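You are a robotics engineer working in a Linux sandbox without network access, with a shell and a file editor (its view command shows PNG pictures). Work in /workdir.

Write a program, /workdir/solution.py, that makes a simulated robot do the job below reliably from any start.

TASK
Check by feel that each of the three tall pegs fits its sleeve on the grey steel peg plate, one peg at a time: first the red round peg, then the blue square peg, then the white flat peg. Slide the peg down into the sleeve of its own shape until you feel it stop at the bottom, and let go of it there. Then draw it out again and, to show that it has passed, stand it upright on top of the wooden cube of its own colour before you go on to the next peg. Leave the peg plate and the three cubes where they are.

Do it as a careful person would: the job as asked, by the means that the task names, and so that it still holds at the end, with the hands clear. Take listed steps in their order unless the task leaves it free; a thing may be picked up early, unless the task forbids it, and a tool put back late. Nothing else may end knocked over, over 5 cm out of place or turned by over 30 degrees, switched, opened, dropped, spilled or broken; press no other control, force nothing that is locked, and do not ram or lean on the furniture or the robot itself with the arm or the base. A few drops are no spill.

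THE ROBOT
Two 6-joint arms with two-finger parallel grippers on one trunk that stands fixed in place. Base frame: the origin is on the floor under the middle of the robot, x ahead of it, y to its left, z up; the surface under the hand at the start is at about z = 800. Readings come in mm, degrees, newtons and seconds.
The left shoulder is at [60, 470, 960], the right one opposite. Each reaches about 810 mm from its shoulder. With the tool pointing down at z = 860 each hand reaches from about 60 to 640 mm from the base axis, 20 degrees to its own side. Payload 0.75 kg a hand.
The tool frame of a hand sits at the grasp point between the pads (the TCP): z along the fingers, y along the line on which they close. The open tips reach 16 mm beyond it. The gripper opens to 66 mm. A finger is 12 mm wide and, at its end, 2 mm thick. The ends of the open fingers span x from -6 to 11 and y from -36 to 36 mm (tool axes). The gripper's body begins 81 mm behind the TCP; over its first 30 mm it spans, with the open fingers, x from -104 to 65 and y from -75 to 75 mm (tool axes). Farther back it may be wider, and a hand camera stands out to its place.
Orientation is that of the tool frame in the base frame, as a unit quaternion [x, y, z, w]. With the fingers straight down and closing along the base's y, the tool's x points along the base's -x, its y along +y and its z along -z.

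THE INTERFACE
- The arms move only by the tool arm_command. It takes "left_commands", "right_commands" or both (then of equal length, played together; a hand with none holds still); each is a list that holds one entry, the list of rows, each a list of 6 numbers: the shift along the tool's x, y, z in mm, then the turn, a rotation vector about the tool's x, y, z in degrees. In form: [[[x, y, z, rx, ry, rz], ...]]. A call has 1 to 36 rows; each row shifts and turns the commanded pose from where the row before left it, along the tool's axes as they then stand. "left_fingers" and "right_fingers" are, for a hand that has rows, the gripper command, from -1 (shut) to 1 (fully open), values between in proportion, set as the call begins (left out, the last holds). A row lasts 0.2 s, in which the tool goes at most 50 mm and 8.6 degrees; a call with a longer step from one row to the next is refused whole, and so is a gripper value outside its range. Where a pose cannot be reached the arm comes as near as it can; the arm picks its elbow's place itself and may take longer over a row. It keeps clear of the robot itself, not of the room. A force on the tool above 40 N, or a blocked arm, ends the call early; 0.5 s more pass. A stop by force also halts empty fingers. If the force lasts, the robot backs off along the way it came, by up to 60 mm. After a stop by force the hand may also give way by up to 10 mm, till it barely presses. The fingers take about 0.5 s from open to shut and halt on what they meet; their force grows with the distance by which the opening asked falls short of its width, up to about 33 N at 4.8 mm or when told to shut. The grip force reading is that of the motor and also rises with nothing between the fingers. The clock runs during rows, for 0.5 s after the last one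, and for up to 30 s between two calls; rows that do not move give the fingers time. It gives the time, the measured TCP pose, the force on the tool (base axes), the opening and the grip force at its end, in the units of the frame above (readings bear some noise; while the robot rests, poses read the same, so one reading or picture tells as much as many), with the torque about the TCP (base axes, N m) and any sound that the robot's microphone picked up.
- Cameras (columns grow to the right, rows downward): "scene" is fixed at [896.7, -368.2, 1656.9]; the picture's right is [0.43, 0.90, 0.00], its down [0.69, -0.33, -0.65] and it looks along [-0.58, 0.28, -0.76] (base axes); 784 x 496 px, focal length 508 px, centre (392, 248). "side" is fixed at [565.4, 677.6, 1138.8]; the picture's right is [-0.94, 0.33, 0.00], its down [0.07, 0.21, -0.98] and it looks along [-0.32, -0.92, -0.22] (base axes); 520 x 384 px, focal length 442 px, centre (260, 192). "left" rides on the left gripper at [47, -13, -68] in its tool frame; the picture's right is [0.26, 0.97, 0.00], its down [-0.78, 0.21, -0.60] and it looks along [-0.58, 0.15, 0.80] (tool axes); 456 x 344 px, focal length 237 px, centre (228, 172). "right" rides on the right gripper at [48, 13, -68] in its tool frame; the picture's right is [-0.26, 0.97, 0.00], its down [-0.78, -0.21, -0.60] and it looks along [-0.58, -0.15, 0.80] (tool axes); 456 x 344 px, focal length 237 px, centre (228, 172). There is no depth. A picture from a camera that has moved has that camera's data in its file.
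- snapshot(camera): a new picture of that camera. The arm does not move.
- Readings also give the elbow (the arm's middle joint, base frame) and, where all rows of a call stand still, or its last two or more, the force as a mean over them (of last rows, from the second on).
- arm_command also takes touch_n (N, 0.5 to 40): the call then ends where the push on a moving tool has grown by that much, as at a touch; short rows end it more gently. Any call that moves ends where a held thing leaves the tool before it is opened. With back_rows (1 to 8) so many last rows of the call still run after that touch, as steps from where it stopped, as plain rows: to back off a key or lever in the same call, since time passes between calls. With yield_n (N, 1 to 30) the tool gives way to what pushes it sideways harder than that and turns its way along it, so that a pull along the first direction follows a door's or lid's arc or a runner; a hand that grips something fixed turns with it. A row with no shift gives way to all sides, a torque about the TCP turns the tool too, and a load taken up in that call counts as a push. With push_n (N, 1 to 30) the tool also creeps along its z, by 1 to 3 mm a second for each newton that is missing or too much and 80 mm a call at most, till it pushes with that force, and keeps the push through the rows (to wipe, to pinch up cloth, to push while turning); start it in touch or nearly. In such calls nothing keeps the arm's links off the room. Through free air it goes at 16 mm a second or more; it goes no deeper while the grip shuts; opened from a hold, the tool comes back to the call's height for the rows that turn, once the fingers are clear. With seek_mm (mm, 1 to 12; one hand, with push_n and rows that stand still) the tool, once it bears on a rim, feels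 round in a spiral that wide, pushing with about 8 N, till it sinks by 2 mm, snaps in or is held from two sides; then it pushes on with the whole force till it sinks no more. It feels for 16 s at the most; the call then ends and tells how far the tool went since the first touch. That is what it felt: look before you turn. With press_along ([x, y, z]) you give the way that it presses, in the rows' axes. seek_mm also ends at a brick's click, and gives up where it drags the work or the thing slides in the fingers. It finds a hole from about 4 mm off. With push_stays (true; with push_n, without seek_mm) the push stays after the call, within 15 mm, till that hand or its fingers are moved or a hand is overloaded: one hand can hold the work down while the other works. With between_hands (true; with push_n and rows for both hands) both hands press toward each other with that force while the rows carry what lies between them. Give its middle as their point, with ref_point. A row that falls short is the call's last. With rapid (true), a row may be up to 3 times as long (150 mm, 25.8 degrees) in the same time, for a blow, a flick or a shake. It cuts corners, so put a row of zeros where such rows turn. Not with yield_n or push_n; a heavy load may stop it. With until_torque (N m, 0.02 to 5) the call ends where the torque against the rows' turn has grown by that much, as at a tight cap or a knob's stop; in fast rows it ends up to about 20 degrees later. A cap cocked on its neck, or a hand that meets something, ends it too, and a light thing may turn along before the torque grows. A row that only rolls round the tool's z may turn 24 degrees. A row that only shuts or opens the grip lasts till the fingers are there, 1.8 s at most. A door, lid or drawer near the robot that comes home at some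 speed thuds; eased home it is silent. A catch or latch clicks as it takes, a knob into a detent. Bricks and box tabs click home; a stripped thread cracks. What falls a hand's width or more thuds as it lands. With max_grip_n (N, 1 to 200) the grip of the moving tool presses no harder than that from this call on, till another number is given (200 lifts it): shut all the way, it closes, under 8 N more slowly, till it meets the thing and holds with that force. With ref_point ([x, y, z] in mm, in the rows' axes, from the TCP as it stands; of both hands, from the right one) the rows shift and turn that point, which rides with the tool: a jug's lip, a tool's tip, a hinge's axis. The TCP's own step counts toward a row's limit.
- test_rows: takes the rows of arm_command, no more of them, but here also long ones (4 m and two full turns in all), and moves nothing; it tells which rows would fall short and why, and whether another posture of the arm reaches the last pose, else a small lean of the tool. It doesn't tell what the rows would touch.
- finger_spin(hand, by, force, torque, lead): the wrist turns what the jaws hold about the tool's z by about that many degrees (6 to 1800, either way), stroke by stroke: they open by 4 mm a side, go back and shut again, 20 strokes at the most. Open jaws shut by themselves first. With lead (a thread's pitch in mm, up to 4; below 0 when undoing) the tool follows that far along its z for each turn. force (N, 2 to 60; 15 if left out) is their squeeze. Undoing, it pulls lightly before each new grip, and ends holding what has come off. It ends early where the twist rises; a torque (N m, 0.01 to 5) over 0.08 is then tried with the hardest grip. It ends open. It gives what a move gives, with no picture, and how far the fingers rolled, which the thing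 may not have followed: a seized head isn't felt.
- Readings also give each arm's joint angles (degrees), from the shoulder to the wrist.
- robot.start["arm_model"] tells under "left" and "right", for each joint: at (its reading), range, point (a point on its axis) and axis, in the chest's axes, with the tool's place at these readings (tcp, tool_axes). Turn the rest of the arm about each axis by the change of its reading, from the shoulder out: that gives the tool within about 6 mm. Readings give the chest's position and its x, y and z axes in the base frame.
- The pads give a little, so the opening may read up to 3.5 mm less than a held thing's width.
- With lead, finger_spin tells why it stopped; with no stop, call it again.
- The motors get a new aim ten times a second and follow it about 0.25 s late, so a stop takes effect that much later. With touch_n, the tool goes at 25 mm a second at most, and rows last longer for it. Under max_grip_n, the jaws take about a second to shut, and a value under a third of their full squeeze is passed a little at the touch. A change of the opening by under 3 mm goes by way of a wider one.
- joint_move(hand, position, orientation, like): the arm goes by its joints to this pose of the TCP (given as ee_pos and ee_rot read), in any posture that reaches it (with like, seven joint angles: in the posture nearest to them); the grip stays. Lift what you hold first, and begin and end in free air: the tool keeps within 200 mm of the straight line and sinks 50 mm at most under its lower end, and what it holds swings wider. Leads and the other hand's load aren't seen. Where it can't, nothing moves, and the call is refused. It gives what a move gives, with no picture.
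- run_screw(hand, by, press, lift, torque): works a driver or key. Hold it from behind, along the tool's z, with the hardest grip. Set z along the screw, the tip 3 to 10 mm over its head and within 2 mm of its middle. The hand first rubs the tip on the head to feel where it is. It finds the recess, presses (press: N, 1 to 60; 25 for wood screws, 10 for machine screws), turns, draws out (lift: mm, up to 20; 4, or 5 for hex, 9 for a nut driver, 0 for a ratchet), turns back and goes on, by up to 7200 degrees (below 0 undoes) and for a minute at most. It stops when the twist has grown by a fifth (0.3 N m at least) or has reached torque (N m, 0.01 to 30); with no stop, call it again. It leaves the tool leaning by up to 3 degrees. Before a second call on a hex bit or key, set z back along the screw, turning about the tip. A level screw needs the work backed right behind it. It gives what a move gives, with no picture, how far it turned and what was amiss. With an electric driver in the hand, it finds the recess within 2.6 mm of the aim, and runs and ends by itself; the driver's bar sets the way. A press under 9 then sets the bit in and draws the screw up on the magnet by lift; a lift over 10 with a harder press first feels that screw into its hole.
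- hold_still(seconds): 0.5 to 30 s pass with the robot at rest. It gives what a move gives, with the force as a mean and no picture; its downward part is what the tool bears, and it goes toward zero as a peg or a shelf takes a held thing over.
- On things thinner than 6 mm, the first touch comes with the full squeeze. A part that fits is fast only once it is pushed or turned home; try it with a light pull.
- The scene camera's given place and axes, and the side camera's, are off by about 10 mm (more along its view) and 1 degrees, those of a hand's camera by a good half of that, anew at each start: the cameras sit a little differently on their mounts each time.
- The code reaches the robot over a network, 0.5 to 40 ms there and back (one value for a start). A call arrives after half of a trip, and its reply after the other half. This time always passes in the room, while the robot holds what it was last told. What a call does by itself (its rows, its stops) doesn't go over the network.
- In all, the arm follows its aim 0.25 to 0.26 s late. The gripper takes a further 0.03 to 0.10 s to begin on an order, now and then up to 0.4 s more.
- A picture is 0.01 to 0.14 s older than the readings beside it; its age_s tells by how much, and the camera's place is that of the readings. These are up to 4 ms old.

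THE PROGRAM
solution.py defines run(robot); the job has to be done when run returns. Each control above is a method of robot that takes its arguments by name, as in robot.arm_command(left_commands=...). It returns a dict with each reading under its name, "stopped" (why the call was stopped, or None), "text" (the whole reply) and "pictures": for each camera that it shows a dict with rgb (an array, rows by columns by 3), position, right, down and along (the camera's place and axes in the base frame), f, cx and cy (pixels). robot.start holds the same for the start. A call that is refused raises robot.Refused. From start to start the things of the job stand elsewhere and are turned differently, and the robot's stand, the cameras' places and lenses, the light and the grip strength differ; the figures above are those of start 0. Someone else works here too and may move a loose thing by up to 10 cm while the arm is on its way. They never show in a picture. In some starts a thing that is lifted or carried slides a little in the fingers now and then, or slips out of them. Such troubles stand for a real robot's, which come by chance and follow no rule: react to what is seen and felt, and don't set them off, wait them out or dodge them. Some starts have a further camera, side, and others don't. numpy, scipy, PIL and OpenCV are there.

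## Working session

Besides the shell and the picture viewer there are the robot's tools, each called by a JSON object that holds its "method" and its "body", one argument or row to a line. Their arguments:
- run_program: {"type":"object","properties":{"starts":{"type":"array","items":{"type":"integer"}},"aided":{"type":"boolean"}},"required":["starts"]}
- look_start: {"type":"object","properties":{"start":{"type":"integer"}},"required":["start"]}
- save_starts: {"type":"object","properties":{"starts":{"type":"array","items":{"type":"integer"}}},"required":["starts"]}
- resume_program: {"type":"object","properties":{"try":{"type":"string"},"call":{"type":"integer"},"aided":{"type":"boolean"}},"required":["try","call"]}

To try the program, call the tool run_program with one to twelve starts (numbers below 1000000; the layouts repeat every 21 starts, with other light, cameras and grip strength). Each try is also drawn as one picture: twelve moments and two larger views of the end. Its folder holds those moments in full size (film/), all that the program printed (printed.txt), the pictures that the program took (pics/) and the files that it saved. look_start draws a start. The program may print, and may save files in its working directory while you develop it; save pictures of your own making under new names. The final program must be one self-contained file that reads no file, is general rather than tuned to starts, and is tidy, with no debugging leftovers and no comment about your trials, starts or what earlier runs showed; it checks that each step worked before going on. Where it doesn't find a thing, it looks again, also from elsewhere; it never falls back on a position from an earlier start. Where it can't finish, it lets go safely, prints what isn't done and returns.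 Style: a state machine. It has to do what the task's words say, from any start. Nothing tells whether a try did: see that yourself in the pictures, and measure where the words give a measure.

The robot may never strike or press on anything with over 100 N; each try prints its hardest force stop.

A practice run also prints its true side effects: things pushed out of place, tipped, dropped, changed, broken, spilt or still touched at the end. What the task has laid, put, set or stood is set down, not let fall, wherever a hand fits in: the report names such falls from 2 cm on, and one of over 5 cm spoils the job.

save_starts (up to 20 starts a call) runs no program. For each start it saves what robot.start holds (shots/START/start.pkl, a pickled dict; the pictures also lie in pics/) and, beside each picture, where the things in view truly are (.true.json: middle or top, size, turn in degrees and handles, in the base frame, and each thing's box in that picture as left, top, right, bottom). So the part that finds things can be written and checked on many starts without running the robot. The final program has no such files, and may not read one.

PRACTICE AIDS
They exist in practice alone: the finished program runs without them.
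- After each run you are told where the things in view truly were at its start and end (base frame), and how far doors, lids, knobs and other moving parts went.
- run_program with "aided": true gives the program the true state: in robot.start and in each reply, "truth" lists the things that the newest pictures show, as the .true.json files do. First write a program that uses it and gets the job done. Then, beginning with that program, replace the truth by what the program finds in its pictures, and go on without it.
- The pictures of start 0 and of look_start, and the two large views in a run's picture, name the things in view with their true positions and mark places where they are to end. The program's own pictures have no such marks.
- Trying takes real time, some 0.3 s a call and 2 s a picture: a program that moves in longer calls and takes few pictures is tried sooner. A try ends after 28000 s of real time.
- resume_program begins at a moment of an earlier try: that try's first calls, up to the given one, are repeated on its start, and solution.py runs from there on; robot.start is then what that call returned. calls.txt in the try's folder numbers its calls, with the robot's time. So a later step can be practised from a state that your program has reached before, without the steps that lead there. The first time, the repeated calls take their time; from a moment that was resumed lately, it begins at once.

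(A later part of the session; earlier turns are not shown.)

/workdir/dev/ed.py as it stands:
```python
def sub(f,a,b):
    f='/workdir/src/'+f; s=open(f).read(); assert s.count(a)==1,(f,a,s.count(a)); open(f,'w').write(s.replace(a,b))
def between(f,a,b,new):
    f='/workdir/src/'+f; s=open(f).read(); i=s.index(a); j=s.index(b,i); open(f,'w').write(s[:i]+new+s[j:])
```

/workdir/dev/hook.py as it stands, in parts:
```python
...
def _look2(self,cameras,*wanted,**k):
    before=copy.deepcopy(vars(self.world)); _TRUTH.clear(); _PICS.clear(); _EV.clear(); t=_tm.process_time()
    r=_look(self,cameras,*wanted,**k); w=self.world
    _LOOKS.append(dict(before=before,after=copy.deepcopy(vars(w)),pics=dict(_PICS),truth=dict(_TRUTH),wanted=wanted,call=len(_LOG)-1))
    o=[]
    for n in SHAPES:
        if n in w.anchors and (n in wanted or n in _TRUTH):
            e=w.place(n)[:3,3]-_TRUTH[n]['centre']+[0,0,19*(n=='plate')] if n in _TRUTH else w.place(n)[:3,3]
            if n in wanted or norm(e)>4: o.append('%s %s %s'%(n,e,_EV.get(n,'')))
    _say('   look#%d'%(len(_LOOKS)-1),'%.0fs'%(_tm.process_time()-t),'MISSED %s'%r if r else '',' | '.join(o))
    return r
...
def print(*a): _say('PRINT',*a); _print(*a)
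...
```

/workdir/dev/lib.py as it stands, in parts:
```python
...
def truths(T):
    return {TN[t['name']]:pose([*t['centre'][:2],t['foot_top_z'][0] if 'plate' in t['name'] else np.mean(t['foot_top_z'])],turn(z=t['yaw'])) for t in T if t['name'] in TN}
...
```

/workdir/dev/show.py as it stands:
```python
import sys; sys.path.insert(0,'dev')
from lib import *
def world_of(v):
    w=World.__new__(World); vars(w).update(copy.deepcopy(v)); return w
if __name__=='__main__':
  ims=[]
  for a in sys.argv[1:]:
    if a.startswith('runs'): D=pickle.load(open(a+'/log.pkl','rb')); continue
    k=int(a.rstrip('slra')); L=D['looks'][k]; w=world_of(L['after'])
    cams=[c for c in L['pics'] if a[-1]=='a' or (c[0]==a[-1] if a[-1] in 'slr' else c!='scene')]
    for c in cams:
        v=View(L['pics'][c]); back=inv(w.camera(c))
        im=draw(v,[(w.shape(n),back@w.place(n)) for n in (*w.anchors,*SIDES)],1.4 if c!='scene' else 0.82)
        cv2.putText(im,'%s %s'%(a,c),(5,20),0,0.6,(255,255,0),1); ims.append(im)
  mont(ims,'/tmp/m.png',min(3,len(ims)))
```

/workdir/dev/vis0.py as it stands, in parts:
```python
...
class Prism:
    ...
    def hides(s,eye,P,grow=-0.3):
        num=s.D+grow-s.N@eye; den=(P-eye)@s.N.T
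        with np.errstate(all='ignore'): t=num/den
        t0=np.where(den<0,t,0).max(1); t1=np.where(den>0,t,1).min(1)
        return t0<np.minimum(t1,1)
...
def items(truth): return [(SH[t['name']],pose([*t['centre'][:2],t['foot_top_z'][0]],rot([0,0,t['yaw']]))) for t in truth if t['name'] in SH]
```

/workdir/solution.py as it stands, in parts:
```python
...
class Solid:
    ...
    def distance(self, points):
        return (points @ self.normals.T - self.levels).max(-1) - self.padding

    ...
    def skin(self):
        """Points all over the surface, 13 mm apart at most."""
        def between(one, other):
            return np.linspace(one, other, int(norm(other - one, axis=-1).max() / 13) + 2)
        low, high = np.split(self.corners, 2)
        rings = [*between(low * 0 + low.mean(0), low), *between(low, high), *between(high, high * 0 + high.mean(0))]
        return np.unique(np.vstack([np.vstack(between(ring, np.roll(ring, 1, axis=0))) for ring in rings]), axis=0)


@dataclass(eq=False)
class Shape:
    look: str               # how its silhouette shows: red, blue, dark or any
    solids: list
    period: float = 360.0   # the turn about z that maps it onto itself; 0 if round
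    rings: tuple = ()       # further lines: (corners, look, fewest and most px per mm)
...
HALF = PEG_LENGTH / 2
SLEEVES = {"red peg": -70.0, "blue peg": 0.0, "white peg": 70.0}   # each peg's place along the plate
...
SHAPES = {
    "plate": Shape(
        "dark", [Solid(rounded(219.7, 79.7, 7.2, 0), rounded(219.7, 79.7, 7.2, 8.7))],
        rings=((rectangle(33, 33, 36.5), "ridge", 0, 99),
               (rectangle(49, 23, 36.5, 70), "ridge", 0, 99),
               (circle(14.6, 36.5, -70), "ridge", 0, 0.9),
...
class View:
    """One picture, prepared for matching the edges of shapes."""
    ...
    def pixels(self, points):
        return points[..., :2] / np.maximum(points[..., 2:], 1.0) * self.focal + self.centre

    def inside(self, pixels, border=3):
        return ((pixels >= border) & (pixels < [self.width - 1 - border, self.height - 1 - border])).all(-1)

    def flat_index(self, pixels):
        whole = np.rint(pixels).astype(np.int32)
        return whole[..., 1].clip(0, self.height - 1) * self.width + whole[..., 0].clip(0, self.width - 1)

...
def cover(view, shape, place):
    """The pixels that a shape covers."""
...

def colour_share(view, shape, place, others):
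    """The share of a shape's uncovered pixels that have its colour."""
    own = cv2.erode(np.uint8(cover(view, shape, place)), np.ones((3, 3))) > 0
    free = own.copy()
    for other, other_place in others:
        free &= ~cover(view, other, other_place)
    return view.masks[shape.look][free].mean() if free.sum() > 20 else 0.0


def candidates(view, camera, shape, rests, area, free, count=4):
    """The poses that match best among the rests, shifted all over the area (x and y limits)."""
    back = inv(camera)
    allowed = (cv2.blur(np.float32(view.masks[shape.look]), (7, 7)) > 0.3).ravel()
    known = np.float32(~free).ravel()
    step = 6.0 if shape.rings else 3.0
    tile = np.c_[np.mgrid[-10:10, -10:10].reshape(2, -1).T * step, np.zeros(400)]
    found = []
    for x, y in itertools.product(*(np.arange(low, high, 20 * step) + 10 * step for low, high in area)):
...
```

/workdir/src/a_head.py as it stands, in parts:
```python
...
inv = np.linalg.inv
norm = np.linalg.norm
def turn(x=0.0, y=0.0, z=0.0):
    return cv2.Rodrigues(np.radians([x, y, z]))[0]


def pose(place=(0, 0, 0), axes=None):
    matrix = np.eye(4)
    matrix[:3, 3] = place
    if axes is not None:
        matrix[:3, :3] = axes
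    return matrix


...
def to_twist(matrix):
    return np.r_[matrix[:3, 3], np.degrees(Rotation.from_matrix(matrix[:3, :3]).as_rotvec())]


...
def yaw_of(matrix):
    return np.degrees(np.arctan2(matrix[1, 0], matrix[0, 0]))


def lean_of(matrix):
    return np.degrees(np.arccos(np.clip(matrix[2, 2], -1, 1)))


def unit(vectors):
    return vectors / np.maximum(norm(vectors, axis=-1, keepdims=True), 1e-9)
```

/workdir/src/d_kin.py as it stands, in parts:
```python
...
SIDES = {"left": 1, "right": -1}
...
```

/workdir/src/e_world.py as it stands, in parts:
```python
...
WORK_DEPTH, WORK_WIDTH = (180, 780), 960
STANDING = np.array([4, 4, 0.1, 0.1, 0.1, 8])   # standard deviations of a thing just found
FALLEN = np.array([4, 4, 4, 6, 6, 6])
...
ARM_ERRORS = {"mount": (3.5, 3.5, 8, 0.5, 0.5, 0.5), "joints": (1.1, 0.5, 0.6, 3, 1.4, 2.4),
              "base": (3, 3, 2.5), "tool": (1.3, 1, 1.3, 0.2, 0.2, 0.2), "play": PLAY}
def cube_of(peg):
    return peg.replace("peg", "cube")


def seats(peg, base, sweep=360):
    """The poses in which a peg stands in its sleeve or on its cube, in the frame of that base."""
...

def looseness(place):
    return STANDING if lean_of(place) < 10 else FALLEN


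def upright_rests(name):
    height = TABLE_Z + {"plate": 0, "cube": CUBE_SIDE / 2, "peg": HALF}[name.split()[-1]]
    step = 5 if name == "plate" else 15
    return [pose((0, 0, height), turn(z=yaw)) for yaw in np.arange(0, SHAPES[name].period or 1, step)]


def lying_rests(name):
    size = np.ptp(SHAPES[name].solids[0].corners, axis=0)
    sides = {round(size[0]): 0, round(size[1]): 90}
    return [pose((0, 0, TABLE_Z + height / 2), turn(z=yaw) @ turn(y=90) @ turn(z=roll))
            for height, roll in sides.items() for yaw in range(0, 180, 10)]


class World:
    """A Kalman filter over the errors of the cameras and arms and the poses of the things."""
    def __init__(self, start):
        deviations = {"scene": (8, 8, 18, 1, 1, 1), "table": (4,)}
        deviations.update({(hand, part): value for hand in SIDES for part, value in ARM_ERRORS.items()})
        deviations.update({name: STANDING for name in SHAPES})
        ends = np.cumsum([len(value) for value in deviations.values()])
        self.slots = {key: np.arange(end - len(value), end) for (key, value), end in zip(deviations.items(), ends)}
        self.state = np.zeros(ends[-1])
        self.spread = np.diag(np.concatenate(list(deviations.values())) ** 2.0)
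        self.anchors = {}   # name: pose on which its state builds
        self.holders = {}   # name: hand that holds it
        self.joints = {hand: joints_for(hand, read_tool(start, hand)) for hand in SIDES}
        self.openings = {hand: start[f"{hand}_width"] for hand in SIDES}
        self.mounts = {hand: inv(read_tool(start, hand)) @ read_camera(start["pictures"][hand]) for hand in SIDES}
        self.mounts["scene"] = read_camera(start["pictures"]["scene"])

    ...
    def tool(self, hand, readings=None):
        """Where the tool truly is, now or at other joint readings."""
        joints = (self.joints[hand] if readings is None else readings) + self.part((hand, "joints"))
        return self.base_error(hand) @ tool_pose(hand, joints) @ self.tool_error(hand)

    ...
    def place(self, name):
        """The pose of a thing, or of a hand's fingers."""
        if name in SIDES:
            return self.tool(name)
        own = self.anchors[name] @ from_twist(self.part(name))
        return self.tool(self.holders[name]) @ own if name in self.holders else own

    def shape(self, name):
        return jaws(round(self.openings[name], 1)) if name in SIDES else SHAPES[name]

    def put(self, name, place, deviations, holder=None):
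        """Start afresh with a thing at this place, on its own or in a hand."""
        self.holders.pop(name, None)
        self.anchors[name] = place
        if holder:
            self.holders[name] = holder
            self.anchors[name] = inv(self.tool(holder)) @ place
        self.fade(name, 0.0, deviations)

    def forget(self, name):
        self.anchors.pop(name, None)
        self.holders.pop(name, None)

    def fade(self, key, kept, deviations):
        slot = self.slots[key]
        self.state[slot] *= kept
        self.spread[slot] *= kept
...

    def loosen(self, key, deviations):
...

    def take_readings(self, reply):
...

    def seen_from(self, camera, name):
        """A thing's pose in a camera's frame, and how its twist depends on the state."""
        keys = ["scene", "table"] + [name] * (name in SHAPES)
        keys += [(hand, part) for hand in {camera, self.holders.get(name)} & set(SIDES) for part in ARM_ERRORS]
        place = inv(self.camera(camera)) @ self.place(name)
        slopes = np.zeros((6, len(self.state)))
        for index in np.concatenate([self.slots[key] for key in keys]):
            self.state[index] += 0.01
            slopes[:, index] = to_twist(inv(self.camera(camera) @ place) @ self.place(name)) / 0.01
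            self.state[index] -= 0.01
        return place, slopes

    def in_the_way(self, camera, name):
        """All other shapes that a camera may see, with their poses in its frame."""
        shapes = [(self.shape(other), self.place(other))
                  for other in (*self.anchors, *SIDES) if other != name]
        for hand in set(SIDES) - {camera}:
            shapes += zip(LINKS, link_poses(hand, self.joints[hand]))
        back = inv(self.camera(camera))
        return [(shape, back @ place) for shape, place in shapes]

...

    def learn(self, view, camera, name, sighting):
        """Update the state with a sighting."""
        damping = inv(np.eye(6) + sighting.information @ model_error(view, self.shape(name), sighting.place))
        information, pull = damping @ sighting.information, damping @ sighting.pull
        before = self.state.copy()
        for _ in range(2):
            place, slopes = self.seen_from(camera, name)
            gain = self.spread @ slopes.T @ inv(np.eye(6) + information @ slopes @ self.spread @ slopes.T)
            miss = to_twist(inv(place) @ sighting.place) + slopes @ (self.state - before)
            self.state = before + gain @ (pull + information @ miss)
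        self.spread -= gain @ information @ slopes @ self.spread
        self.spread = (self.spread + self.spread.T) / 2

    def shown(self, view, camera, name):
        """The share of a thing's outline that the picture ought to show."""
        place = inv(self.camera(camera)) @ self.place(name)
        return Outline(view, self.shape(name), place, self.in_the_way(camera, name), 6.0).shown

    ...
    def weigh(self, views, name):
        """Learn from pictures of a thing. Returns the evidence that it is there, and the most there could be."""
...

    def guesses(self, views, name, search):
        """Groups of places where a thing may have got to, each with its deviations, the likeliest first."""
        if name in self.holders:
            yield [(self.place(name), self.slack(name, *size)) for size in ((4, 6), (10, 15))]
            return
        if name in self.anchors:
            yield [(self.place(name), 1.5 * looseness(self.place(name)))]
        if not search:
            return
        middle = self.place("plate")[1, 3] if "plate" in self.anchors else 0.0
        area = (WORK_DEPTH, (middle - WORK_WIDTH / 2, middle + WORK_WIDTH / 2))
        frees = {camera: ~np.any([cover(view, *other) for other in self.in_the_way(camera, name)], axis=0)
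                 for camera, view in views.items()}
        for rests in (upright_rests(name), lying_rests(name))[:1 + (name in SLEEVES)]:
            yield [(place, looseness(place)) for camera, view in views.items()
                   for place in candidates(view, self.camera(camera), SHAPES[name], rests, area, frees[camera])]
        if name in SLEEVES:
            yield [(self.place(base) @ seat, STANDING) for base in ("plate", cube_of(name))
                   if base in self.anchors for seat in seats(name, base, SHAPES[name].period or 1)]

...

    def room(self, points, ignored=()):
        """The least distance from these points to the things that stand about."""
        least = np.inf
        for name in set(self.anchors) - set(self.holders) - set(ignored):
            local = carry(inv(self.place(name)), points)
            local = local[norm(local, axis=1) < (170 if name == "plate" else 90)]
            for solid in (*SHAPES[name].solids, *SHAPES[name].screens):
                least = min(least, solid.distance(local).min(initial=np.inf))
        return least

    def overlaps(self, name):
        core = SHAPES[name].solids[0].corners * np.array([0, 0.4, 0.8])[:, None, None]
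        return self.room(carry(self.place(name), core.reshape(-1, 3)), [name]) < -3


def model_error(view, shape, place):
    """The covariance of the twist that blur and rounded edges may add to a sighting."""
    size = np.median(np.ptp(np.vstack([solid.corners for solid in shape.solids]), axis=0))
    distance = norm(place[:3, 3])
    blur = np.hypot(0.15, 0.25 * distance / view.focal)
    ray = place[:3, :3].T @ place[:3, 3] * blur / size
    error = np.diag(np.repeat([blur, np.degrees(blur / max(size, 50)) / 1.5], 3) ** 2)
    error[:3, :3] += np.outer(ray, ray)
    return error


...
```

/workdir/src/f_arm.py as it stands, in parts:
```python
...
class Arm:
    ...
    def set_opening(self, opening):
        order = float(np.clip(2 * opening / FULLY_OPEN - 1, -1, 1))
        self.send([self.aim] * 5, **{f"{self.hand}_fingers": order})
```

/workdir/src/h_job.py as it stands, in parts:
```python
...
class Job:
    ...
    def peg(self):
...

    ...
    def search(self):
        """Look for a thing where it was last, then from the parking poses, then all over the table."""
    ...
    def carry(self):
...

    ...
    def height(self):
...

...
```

```bash
cd /workdir && export OMP_NUM_THREADS=1 && cat > dev/rim.py <<'E'
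import sys,pickle,re; sys.path.insert(0,'dev')
from show import *
for r in sys.argv[1:]:
    D=pickle.load(open(r+'/log.pkl','rb')); T=open(r+'/trace.txt').read().split('\n'); k=None
    for i,l in enumerate(T):
        m=re.search(r'look#(\d+)',l)
        if m: k=int(m.group(1))
        if l.startswith('== LOWER') and "'plate'" in l:
            L=D['looks'][k]; w=world_of(L['after']); peg=next(iter(w.holders)); t=L['truth']
            res=next(x for x in T[i+1:] if x.startswith(('==','PRINT')))
            if peg not in t or 'plate' not in t: continue
            P=truths(t.values()); tr=(inv(P['plate'])@P[peg])[:3,3]-(SLEEVES[peg],0,38+HALF)
            E=inv(w.place('plate'))@w.place(peg); es=E[:3,3]-(SLEEVES[peg],0,38+HALF)
            print(r[-6:],k,peg[:3],'true',tr,'tilt',t[peg]['tilt'],'yaw',(t[peg]['yaw']-t['plate']['yaw']+45)%90-45,'est',es,'foot',carry(E,(0,0,-HALF))[:2]-(SLEEVES[peg],0),re.search(r'err (\[.*?\])',T[i+1]).group(1),'OK' if 'RELEASE' in res else 'RIM')
E
python3 dev/rim.py runs/006_start*
```

```text
start0 6 red true [0.  0.  4.5] tilt 1 yaw -7.0 est [-0.82  0.47  5.17] foot [-0.93  0.63] [0.3 0.3 1.7] RIM
start0 10 red true [ 1.  -1.   3.5] tilt 0 yaw 22.0 est [-0.04 -1.02  4.26] foot [ 0.07 -1.04] [0.7 1.1 2.2] OK
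start1 6 red true [ 0. -1.  1.] tilt 0 yaw 8.0 est [-0.52 -0.09  2.08] foot [-0.54  0.06] [ 0.1 -0.1  2.2] OK
start1 20 blu true [-1.  -1.   1.5] tilt 1 yaw 0.0 est [-0.86 -1.09  1.06] foot [-0.69 -1.47] [0.3 0.4 0.7] OK
start1 32 whi true [-2.   0.   2.5] tilt 0 yaw 0.0 est [-0.15 -0.26  1.97] foot [-0.27 -0.41] [0.9 0.7 0.7] OK
start2 6 red true [1. 0. 0.] tilt 1 yaw 39.0 est [-0.    0.48  0.11] foot [-0.06  0.8 ] [ 0.2 -0.9  3.7] RIM
start2 10 red true [0. 0. 3.] tilt 0 yaw 24.0 est [-0.13  0.49  3.78] foot [-0.2   0.58] [ 1.4 -1.   3.6] RIM
start2 13 red true [0. 0. 7.] tilt 0 yaw 24.0 est [-0.03  0.38  8.21] foot [0.03 0.29] [-0.6 -0.3  0.8] RIM
start2 17 red true [ 0. -1.  5.] tilt 0 yaw 24.0 est [ 0.02 -0.25  5.82] foot [-0.08 -0.26] [ 0.3 -0.1  3. ] RIM
start2 21 red true [0. 0. 5.] tilt 1 yaw 24.0 est [0.23 0.37 6.32] foot [0.35 0.27] [ 0.5 -0.2  2.2] RIM
start2 24 red true [ 0. -1.  5.] tilt 1 yaw 10.0 est [-0.07 -0.5   6.5 ] foot [-0.08 -0.38] [-0.3 -0.3 -0.4] RIM
start2 28 red true [ 0. -1.  2.] tilt 1 yaw 10.0 est [0.19 0.18 3.39] foot [0.3 0.5] [ 0.6 -1.3  2.4] RIM
start2 32 red true [ 0. -1.  2.] tilt 1 yaw -5.0 est [-0.09  0.24  3.38] foot [-0.02  0.38] [ 0.6 -0.8  2.8] RIM
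start2 35 red true [ 0. -1.  4.] tilt 1 yaw 11.0 est [-0.01 -0.1   5.11] foot [-0.09  0.08] [-0.3 -0.4  0.8] RIM
start2 38 red true [-1.  0.  4.] tilt 1 yaw -19.0 est [0.02 0.16 4.81] foot [0.22 0.04] [-0.   0.9 -2.2] OK
start2 51 blu true [-2.  0.  1.] tilt 1 yaw 0.0 est [-0.44 -0.16  1.56] foot [-0.37 -0.17] [ 0.   0.2 -0.2] OK
start3 5 red true [1.  0.  3.5] tilt 1 yaw -34.0 est [-0.07  0.01  3.69] foot [-0.27  0.25] [ 0.   0.7 -1.4] OK
start4 6 red true [0.  1.  3.5] tilt 0 yaw -7.0 est [-0.04  0.44  3.21] foot [0.12 0.64] [ 0.7 -0.3 -1.1] OK
start4 19 blu true [1. 0. 6.] tilt 1 yaw 1.0 est [0.46 0.27 5.9 ] foot [0.62 0.12] [ 0.3 -0.6  0.4] OK
start4 41 whi true [-1.   0.   6.5] tilt 0 yaw 0.0 est [0.22 0.19 6.77] foot [0.15 0.  ] [-0.1  0.1  1. ] OK
start5 5 red true [ 0. -1.  4.] tilt 0 yaw 3.0 est [-0.46 -0.64  4.32] foot [-0.32 -0.35] [-0.2 -0.2 -0.5] OK
start5 21 red true [1. 2. 3.] tilt 0 yaw -12.0 est [-0.03  1.08  3.2 ] foot [-0.11  1.19] [ 0.2 -0.4  1.3] OK
start5 28 red true [1.  0.  4.5] tilt 0 yaw 34.0 est [0.05 0.21 4.23] foot [0.17 0.36] [ 0.3 -0.3 -0.1] OK
start5 36 red true [1. 0. 5.] tilt 0 yaw -11.0 est [ 0.4  -0.19  4.83] foot [ 0.51 -0.14] [0.3 0.  0.3] OKTraceback (most recent call last):
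  File "/workdir/dev/rim.py", line 14, in <module>
    print(r[-6:],k,peg[:3],'true',tr,'tilt',t[peg]['tilt'],'yaw',(t[peg]['yaw']-t['plate']['yaw']+45)%90-45,'est',es,'foot',carry(E,(0,0,-HALF))[:2]-(SLEEVES[peg],0),re.search(r'err (\[.*?\])',T[i+1]).group(1),'OK' if 'RELEASE' in res else 'RIM')
                                                                                                                                                                      ^^^^^^^^^^^^^^^^^^^^^^^^^^^^^^^^^^^^^^^^
AttributeError: 'NoneType' object has no attribute 'group'
```

```bash
cd /workdir && export OMP_NUM_THREADS=1 && cat > dev/rim2.py <<'E'
import sys,pickle,re; sys.path.insert(0,'dev')
from show import *
np.set_printoptions(precision=1)
for r in sys.argv[1:]:
    D=pickle.load(open(r+'/log.pkl','rb')); T=open(r+'/trace.txt').read().split('\n'); k=None
    for i,l in enumerate(T):
        m=re.search(r'look#(\d+)',l)
        if m: k=int(m.group(1))
        if l.startswith('== LOWER') and "'plate'" in l:
            L=D['looks'][k]; w=world_of(L['after']); peg=next(iter(w.holders)); t=L['truth']
            res=next(x for x in T[i+1:] if x.startswith(('==','PRINT')))
            c=int(l.split()[3]); o=[]
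            for j in range(c,c+4):
                if D['log'][j][0]!='arm_command': continue
                w.take_readings(D['log'][j][2])
                E=inv(w.place('plate'))@w.place(peg); o.append(carry(E,(0,0,-HALF))-(SLEEVES[peg],0,38))
            print(r[-6:],k,peg[:3],'OK ' if 'RELEASE' in res else 'RIM',*o)
E
python3 dev/rim2.py runs/006_start*
```

```text
start0 6 red RIM [-0.4 -0.3  4.6] [0.5 0.6 1.3] [1.2 1.3 0.4] [1.6 1.8 0.3]
start0 10 red OK  [-1.  -1.5  2.5] [ 0.8  1.3 -0.3] [-0.6 -0.5 -7.3] [  0.5   0.2 -11.8]
start1 6 red OK  [ 0.2  0.  -0.7] [ 0.4  1.5 -9.9] [  0.7   0.9 -14.2]
start1 20 blu OK  [ 0.2 -0.4  4.6] [0.3 0.2 0.3] [ 0.5 -0.3 -6. ] [  0.7  -0.7 -11.9]
start1 32 whi OK  [ 0.8  0.5 -2.3] [ 1.1  0.4 -6.3] [  1.4   0.7 -12. ]
start2 6 red RIM [-0.4  0.8  1. ] [ 0.4 -1.  -0.3] [ 0.9 -1.1 -0.3] [ 0.6 -0.3 16.2]
start2 10 red RIM [0.  0.3 2.1] [ 1.8 -1.4  0.7] [ 1.8 -1.4  0.7] [ 0.8 -1.1 16.2]
start2 13 red RIM [-0.6 -0.3  4. ] [-0.3 -0.5  0.7] [ 0.7 -2.7  0.8]
start2 17 red RIM [ 0.6 -0.4  3.8] [ 1.  -1.8  0.5] [ 1.4 -3.4  0.7]
start2 21 red RIM [ 0.7 -0.5  3.5] [ 0.7 -1.   0.7] [ 1.3 -2.6  0.6]
start2 24 red RIM [-0.3 -0.4  1. ] [ 0.4 -1.9  1.1] [ 0.8 -3.3  1.1]
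start2 28 red RIM [ 0.8 -1.6  0.8] [ 1.2 -3.8  0.9] [ 1.6 -4.8  0.7]
start2 32 red RIM [ 0.7 -1.2  1.1] [ 0.6 -3.2  1. ] [ 1.  -4.4  0.8]
start2 35 red RIM [-0.3 -0.5  0.9] [ 0.6 -2.5  0.7] [ 1.1 -4.   0.9]
start2 38 red OK  [-0.1  1.1 -2.4] [ 0.1  0.3 -5.2] [  0.2  -0.  -10.6]
start2 51 blu OK  [ 0.2  0.3 -3.6] [ 0.3  0.3 -8.3] [  0.4   0.2 -13.3]
start3 5 red OK  [-0.2  1.  -2.8] [ 0.4  0.5 -7. ] [  0.2   0.9 -12.7]
start4 6 red OK  [-0.2  0.6  3. ] [ 0.9 -0.4 -3.1] [ 0.3  0.6 -8. ] [ -0.1   0.8 -13.4]
start4 19 blu OK  [-0.4 -0.5  5.4] [ 0.6 -0.6  0.8] [ 0.1 -0.7 -4.1] [ 0.4  0.4 -8.2]
start4 41 whi OK  [ 0.2 -0.   2.8] [ 0.6  0.5 -1. ] [ 2.  -1.  -4.8]
start5 5 red OK  [-0.1  0.3 -1.2] [-0.  -0.1 -6.4] [ -0.8   0.8 -11.6]
start5 21 red OK  [0.2 0.1 4.2] [ 0.2 -0.5  0.5] [-0.4 -0.3 -5.3] [-0.4 -0.3 -9.7]
start5 28 red OK  [ 0.6 -0.3 -0.9] [ 0.7 -0.4 -5.3] [  0.5  -0.4 -10.5]
start5 36 red OK  [0.4 0.  0.2] [ 0.2  0.3 -4.5] [ 0.   0.2 -9.8]
start6 10 red RIM [-0.1  1.   1.2] [ 2.2 -2.3  1.3] [ 1.9 -1.6  0.1] [ 3.4 -4.3  0. ]
start6 14 red RIM [-0.7  1.2  1.9] [ 0.8 -0.2  0.5] [ 0.9 -2.2  0.1] [ 0.7 -1.3 17.1]
start6 18 red OK  [ 1.  -0.5  5.3] [ 1.5 -1.7  5. ] [-0.2  0.4 -2.1] [ 0.4 -0.7 -6.8]
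start6 31 blu OK  [-0.5 -2.1  0. ] [ 1.9  1.1 -2.1] [  0.9   0.3 -10.5] [  0.3  -0.3 -14.9]
start6 44 whi OK  [0.5 0.1 3.3] [ 1.3  0.6 -0.1] [ 0.4 -0.8 -5.8] [  0.5  -0.6 -11.1]
start7 6 red RIM [-0.1 -0.   3.7] [ 0.4 -2.   2.5] [ 0.2 -1.6  1.2] [ 1.3 -3.2  1. ]
start7 10 red OK  [-1.7  2.4 -0.6] [-1.6  2.  -3.8] [ -0.9   1.2 -10.2] [ -1.1   0.7 -13.5]
start7 24 blu RIM [-0.8  0.7  4.4] [-0.8  0.7  0.3] [0.9 1.6 0.1] [ 1.2  1.9 -0.4]
start7 28 blu OK  [-0.2  0.4 -0.7] [ -0.2  -0.9 -10. ] [ -0.   -0.8 -14.1]
start7 42 whi OK  [1.  0.9 5.2] [0.4 0.4 0.3] [ 0.7 -0.2 -5.2] [  0.7  -0.8 -10.1]
```

```bash
cd /workdir && export OMP_NUM_THREADS=1 && PYTHONPATH=dev python3 - <<'E'
from ed import *
sub('b_shapes.py','''        return np.unique(np.vstack([np.vstack(between(ring, np.roll(ring, 1, axis=0))) for ring in rings]), axis=0)
''','''        return np.unique(np.vstack([np.vstack(between(ring, np.roll(ring, 1, axis=0))) for ring in rings]), axis=0)

    @functools.cached_property
    def filling(self):
        """Points all through the inside."""
        points = np.random.default_rng(0).uniform(self.corners.min(0), self.corners.max(0), (1200, 3))
        return points[self.distance(points) < -3]
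''')
between('c_vision.py','def colour_share','def candidates','''def colour_share(view, shape, place, others):
    """The share of what shows of a shape that has its colour."""
    points = carry(place, shape.solids[0].filling)
    points = points[view.inside(view.pixels(points))]
    for other, other_place in others:
        back = inv(other_place)
        for solid in (*other.solids, *other.screens):
            points = points[~solid.hides(back[:3, 3], carry(back, points), 1.5)]
    return view.masks[shape.look].ravel()[view.flat_index(view.pixels(points))].sum() / (len(points) + 1)


''')
between('e_world.py','STANDING =','PLAY =','')
between('e_world.py','def looseness','def upright_rests','''def looseness(place, shift):
    """Standard deviations for a resting thing that may be off by so many mm along the table."""
    up = abs(place[2, :3]) > 0.7
    wobble = min(shift, 4) * (0.05 if lean_of(place) < 10 else 1)   # a fallen peg may lie on an edge
    return np.r_[np.where(up, wobble, shift), np.where(up, min(2 * shift, 20), wobble)]


''')
sub('e_world.py','{name: STANDING for name in SHAPES}','{name: np.ones(6) for name in SHAPES}')
between('e_world.py','    def put(self','    def forget','''    def put(self, name, place, observer, doubt):
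        """Start afresh with a thing that rests at this place as judged from a camera or another thing."""
        self.holders.pop(name, None)
        self.anchors[name] = place
        self.fade(name, 0.0, looseness(place, 60))
        seen, _ = self.seen_from(observer, name)
        ray = unit(inv(seen)[:3, 3])
        error = np.diag(np.repeat([doubt, 2 * doubt], 3) ** 2.0)
        error[:3, :3] += np.outer(ray, ray) * (5 * doubt) ** 2
        self.update(observer, name, seen, inv(error), np.zeros(6))

    def attach(self, peg, hand):
        """The fingers have shut on a peg, which centres it between them and squares it up."""
        place = inv(self.tool(hand)) @ self.place(peg)
        if not SHAPES[peg].period:
            place = place @ pose(axes=turn(z=-np.degrees(np.arctan2(place[1, 0], place[1, 1]))))
        across = place[:3, np.argmax(abs(place[1, :3]))]
        squaring = Rotation.align_vectors([[0, np.sign(across[1]), 0]], [across])[0].as_matrix()
        self.holders[peg] = hand
        self.anchors[peg] = pose(place[:3, 3] * (1, 0, 1), squaring @ place[:3, :3])
        self.fade(peg, 0.0, self.slack(peg, 1.0) + 0.3)

    def detach(self, peg, height):
        """The fingers have opened, and the peg stands on its foot with its middle at this height."""
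        place = self.place(peg)
        foot = carry(place, (0, 0, -HALF))
        self.put(peg, pose((*foot[:2], height), turn(z=yaw_of(place))), self.holders[peg], 1.2)
        self.loosen(peg, (0, 0, 0.5, 0.5, 0.5, 0))

''')
between('e_world.py','    def seen_from','    def in_the_way','''    def seen_from(self, observer, name):
        """A thing's pose in the frame of a camera or another thing, and how its twist depends on the state."""
        frame = self.place if observer in SHAPES else self.camera
        keys = ["scene", "table", *({observer, name} & set(SHAPES))]
        keys += [(hand, part) for hand in {observer, self.holders.get(name)} & set(SIDES) for part in ARM_ERRORS]
        place = inv(frame(observer)) @ self.place(name)
        slopes = np.zeros((6, len(self.state)))
        for index in np.concatenate([self.slots[key] for key in keys]):
            self.state[index] += 0.01
            slopes[:, index] = to_twist(inv(frame(observer) @ place) @ self.place(name)) / 0.01
            self.state[index] -= 0.01
        return place, slopes

    def update(self, observer, name, measured, information, pull):
        """Take in that a thing lies near the measured pose in the observer's frame."""
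        before = self.state.copy()
        for _ in range(2):
            place, slopes = self.seen_from(observer, name)
            gain = self.spread @ slopes.T @ inv(np.eye(6) + information @ slopes @ self.spread @ slopes.T)
            miss = to_twist(inv(place) @ measured) + slopes @ (self.state - before)
            self.state = before + gain @ (pull + information @ miss)
        self.spread -= gain @ information @ slopes @ self.spread
        self.spread = (self.spread + self.spread.T) / 2

''')
between('e_world.py','    def learn(self','    def shown(self','''    def learn(self, view, camera, name, sighting):
        """Update the state with a sighting. The fixed camera counts less, as it repeats its errors."""
        error = model_error(view, self.shape(name), sighting.place) * (9 if camera == "scene" else 1)
        damping = inv(np.eye(6) + sighting.information @ error)
        self.update(camera, name, sighting.place, damping @ sighting.information, damping @ sighting.pull)

''')
between('e_world.py','    def guesses(self','    def room(self','''    def doubting(self, name, shift):
        """A copy of the belief in which a thing may have moved by so many mm."""
        trial = copy.deepcopy(self)
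        trial.loosen(name, self.slack(name, shift) if name in self.holders else looseness(self.place(name), shift))
        return trial

    def supposing(self, name, place, observer, doubt):
        """A copy of the belief in which a thing rests at another place."""
        trial = copy.deepcopy(self)
        trial.put(name, place, observer, doubt)
        return trial

    def guesses(self, views, name, search):
        """Groups of beliefs about where a thing may have got to, the likeliest first."""
        if name in self.anchors:
            yield [self.doubting(name, shift) for shift in (3, 9)]
        if name in self.holders or not search:
            return
        middle = self.place("plate")[1, 3] if "plate" in self.anchors else 0.0
        area = (WORK_DEPTH, (middle - WORK_WIDTH / 2, middle + WORK_WIDTH / 2))
        frees = {camera: ~np.any([cover(view, *other) for other in self.in_the_way(camera, name)], axis=0)
                 for camera, view in views.items()}

        def on_table(rests):
            return [self.supposing(name, place, camera, 4) for camera, view in views.items()
                    for place in candidates(view, self.camera(camera), SHAPES[name], rests, area, frees[camera])]

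        bases = [base for base in ("plate", cube_of(name)) if name in SLEEVES and base in self.anchors]
        yield on_table(upright_rests(name)) + [
            self.supposing(name, self.place(base) @ seat, base, 1.5 if base == "plate" else 5)
            for base in bases for seat in seats(name, base, SHAPES[name].period or 1)[::2]]
        if name in SLEEVES:
            yield on_table(lying_rests(name))

    def review(self, views, name, search):
        """Bring the belief about a thing in line with the pictures. Tells whether they show it."""
        best, best_evidence, best_most = None, 0.12, np.inf
        if name in self.anchors:
            trial = self.doubting(name, 0.6 if name in self.holders else 0.2)
            evidence, most = trial.weigh(views, name)
            if most < 0.15:
                return False
            if evidence > 0:
                best, best_evidence, best_most = trial, evidence + 0.15 * most, most
        groups = self.guesses(views, name, search and best is None)
        while best_evidence < 0.75 * best_most or best_evidence < 0.2:
            group = next(groups, None)
            if group is None:
                break
            for trial in group:
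                evidence, most = trial.weigh(views, name)
                if evidence > best_evidence and not trial.overlaps(name):
                    best, best_evidence, best_most = trial, evidence, most
        if best:
            vars(self).update(vars(best))
        return best is not None

    def slack(self, peg, shift):
        """Deviations of a held peg, which can slide along the pads and swing between them."""
        across = abs(self.anchors[peg][1, :3]) > 0.7
        return np.r_[np.where(across, 0.2, shift), np.where(across, 1.5 * shift, 0.3)]

    def stands_on(self, peg, base):
        if not {peg, base} <= set(self.anchors):
            return False
        place = inv(self.place(base) @ seats(peg, base)[0]) @ self.place(peg)
        return norm(place[:2, 3]) < (5 if base == "plate" else 15) and abs(place[2, 3]) < 5 and lean_of(place) < 8

''')
between('e_world.py','    def overlaps(self','def model_error','''    def overlaps(self, name):
        sleeved = ["plate", *(peg for peg in SLEEVES if self.stands_on(peg, "plate"))]
        points = carry(self.place(name), SHAPES[name].solids[0].filling)
        return name not in self.holders and self.room(points, sleeved if name in sleeved else [name]) < -3


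''')
E
cat > dev/replay.py <<'E'
import sys; sys.path.insert(0,'dev')
from show import *
np.set_printoptions(precision=1)
def replay(r,verbose=False,upto=999):
    D=pickle.load(open(r+'/log.pkl','rb')); start=D['log'][0][2]; w=World(start); out=[]
    for h in SIDES: w.weigh({h:View(start['pictures'][h])},h)
    looks={L['call']:(k,L) for k,L in enumerate(D['looks'])}
    for c,(n,kw,rep) in enumerate(D['log']):
        if n=='arm_command':
            h='left' if 'left_commands' in kw else 'right'; f=kw.get(h+'_fingers')
            nxt=next((L for L in D['looks'] if L['call']>c),None)
            if f is not None and f>-1 and h in w.holders.values():
                peg=next(iter(w.holders))
                if nxt and peg in nxt['before']['anchors']: w.detach(peg,nxt['before']['anchors'][peg][2,3])
                else: w.forget(peg)
            w.take_readings(rep)
            if f==-1 and nxt and nxt['before']['holders'] and next(iter(nxt['before']['holders'])) in w.anchors: w.attach(next(iter(nxt['before']['holders'])),h)
        if c in looks:
            k,L=looks[c]; t=time.time()
            if k>upto: break
            views={cam:View(p) for cam,p in L['pics'].items()}; L['before']=copy.deepcopy(vars(w))
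            res={n:w.review(views,n,True) for n in SHAPES if n in L['wanted'] or n in w.anchors}
            L['after']=copy.deepcopy(vars(w)); P=truths(L['truth'].values())
            errs={n:w.place(n)[:3,3]-P[n][:3,3] for n in P if n in w.anchors}
            mean=np.median(list(errs.values()),0); missed=[n for n in L['wanted'] if res[n] in (False,None) or getattr(res[n],'name','SEEN')!='SEEN']
            odd={n:e-mean for n,e in errs.items() if norm(e-mean)>6}
            if verbose or missed or odd or k in (0,2,6,len(looks)-1): print(r[5:],k,'%.0fs'%(time.time()-t),'mean',mean,'MISSED %s'%missed if missed else '',' '.join('%s %s'%x for x in odd.items()),flush=True)
            out.append(dict(run=r,k=k,after=L['after'],truth=L['truth'],wanted=L['wanted']))
    import os; o='/tmp/'+r; os.makedirs(o,exist_ok=True); pickle.dump(dict(looks=D['looks']),open(o+'/log.pkl','wb')); pickle.dump(out,open(o+'/est.pkl','wb'))
if __name__=='__main__':
    from multiprocessing import Pool
    cv2.setNumThreads(1)
    Pool(2).map(replay,sys.argv[1:],1)
E
sed -i "s/a.startswith('runs')/'runs' in a/" dev/show.py
time python3 dev/replay.py runs/006_start{0,2,3,6,7,5} 2>&1 | sort -s -k1,1 | cut -c1-200 | head -90
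```

```text
Still running in the background as job /tmp/bash_jobs.1000/a8f78e42670c (pid 2426).
```

```bash
cat /tmp/bash_jobs.1000/a8f78e42670c/stdout /tmp/bash_jobs.1000/a8f78e42670c/stderr
```

```text
006_start0 0 58s mean [-0.7  4.6  0. ]  
006_start0 2 1s mean [0.5 3.7 0. ]  
006_start0 6 2s mean [-0.5  4.   0. ]  
006_start0 16 6s mean [ 0.6  3.6 -0. ] MISSED ['red peg'] 
006_start0 17 6s mean [ 0.5  3.5 -0. ] MISSED ['red peg'] 
006_start0 18 6s mean [ 0.7  3.8 -0. ] MISSED ['red peg'] 
006_start0 19 5s mean [ 0.5  4.1 -0. ] MISSED ['red peg'] 
006_start0 20 6s mean [ 0.5  4.2 -0. ] MISSED ['red peg'] 
006_start0 21 5s mean [ 0.6  4.  -0. ] MISSED ['red peg'] 
006_start0 22 29s mean [ 0.5  5.1 -0. ] MISSED ['red peg'] white peg [-263.2  473.4  -20.6]
006_start0 25 6s mean [ 1.   4.4 -0. ] MISSED ['red peg'] 
006_start0 28 6s mean [ 1.1  4.2 -0. ] MISSED ['red peg'] 
006_start0 29 6s mean [ 1.1  4.1 -0. ] MISSED ['red peg'] 
006_start0 30 5s mean [ 1.1  4.2 -0. ] MISSED ['red peg'] 
006_start0 31 5s mean [ 0.9  4.2 -0. ] MISSED ['red peg'] 
006_start0 32 6s mean [ 1.   4.3 -0. ] MISSED ['red peg'] 
006_start0 33 2s mean [ 1.1  4.2 -0. ] MISSED ['red peg'] 
006_start0 34 4s mean [ 1.1  4.2 -0. ] MISSED ['red peg'] 
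006_start0 35 5s mean [ 1.2  4.3 -0. ] MISSED ['red peg'] 
006_start0 36 4s mean [ 1.2  4.3 -0. ] MISSED ['red peg'] 
006_start0 39 6s mean [ 1.3  4.3 -0. ] MISSED ['red peg'] 
006_start0 42 5s mean [ 1.2  4.2 -0. ] MISSED ['red peg'] 
006_start0 45 6s mean [ 1.3  4.1 -0. ] MISSED ['red peg'] 
006_start0 48 6s mean [ 1.2  4.  -0. ] MISSED ['red peg'] 
006_start0 49 5s mean [ 1.2  4.  -0. ] MISSED ['red peg'] 
006_start0 50 5s mean [1.2 4.1 0. ] MISSED ['red peg'] 
006_start0 51 5s mean [1.2 4.2 0. ] MISSED ['red peg'] 
006_start0 52 6s mean [ 1.3  4.1 -0. ] MISSED ['red peg'] 
006_start0 53 2s mean [ 1.2  3.9 -0. ] MISSED ['red peg'] 
006_start0 54 4s mean [ 1.2  4.  -0. ] MISSED ['red peg'] 
006_start0 55 5s mean [ 1.2  4.  -0. ] MISSED ['red peg'] 
006_start0 56 3s mean [ 1.3  4.1 -0. ] MISSED ['red peg'] 
006_start0 57 3s mean [ 1.3  4.1 -0. ] MISSED ['red peg'] 
006_start2 0 54s mean [ 0.9 -2.5  0. ]  
006_start2 2 1s mean [ 2.  -2.1  0. ]  
006_start2 6 1s mean [ 2.1 -1.7 -0. ]  
006_start2 55 14s mean [ 2.8 -1.7  0.1] MISSED ['blue cube'] 
006_start2 57 1s mean [ 3.4 -1.6  0.1] MISSED ['blue cube'] 
006_start2 67 13s mean [ 4.1 -1.3  0.1] MISSED ['blue cube'] 
006_start2 69 1s mean [ 4.2 -1.5  0.1] MISSED ['blue cube'] 
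006_start2 71 14s mean [ 4.3 -1.5  0.1] MISSED ['blue cube'] 
006_start2 73 1s mean [ 4.5 -1.5  0.1] MISSED ['blue cube'] 
006_start2 77 14s mean [ 4.6 -1.6  0.1] MISSED ['blue cube'] 
006_start2 89 15s mean [ 5.  -1.4  0. ] MISSED ['blue cube'] 
006_start2 90 3s mean [ 5.1 -1.3  0. ]  
006_start3 0 56s mean [3.2 3.  0. ]  
006_start3 2 1s mean [ 2.3  1.2 -0. ]  
006_start3 6 2s mean [ 2.8  1.4 -0. ]  
006_start3 50 1s mean [ 4.   0.6 -0.1]  
006_start5 0 77s mean [-8.9 -0.8 -0. ]  
006_start5 2 1s mean [-8.9 -1.6 -0. ]  
006_start5 6 1s mean [-8.  -1.5 -0. ]  
006_start5 41 5s mean [-6.7 -2.2 -0.1] MISSED ['red peg'] 
006_start5 43 4s mean [-7.2 -2.  -0.1] MISSED ['red peg'] 
006_start5 44 5s mean [-7.1 -2.1 -0.1] MISSED ['red peg'] 
006_start5 45 4s mean [-7.1 -2.1 -0.1] MISSED ['red peg'] 
006_start5 46 6s mean [-6.  -1.3 -0.1] MISSED ['red peg'] 
006_start5 50 4s mean [-5.8 -1.8 -0.1] MISSED ['red peg'] 
006_start5 51 4s mean [-5.8 -1.9 -0.1] MISSED ['red peg'] 
006_start6 0 79s mean [-3.3 -3.3  0. ]  
006_start6 2 1s mean [-3.9 -5.1  0. ]  
006_start6 5 1s mean [-3.2 -5.6  0. ]  red peg [-5.6  2.5  0.1]
006_start6 6 1s mean [-3.1 -5.8  0. ]  red peg [-5.7  2.6  0.1]
006_start6 52 3s mean [-1.4 -1.6 -0.1]  red peg [1.6 5.8 0.3]
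006_start6 60 3s mean [-2.1 -1.4 -0.2]  
006_start7 0 56s mean [ 4.3 -0.2  0. ]  
006_start7 1 2s mean [ 1.5 -1.4  0. ]  red cube [5.9 1.4 0. ]
006_start7 2 1s mean [ 1.2 -1.4  0. ]  
006_start7 6 1s mean [ 0.2 -1.6  0. ]  
006_start7 48 3s mean [ 2.1 -0.5 -0.1] MISSED ['white cube'] 
006_start7 50 2s mean [ 2.5 -0.2 -0.1]  

real	10m58.179s
user	19m6.302s
sys	0m2.950s
```

```bash
cd /workdir && export OMP_NUM_THREADS=1 && python3 dev/show.py /tmp/runs/006_start0 15 16a /tmp/runs/006_start5 41a /tmp/runs/006_start7 48
```

```text
(no output)
```

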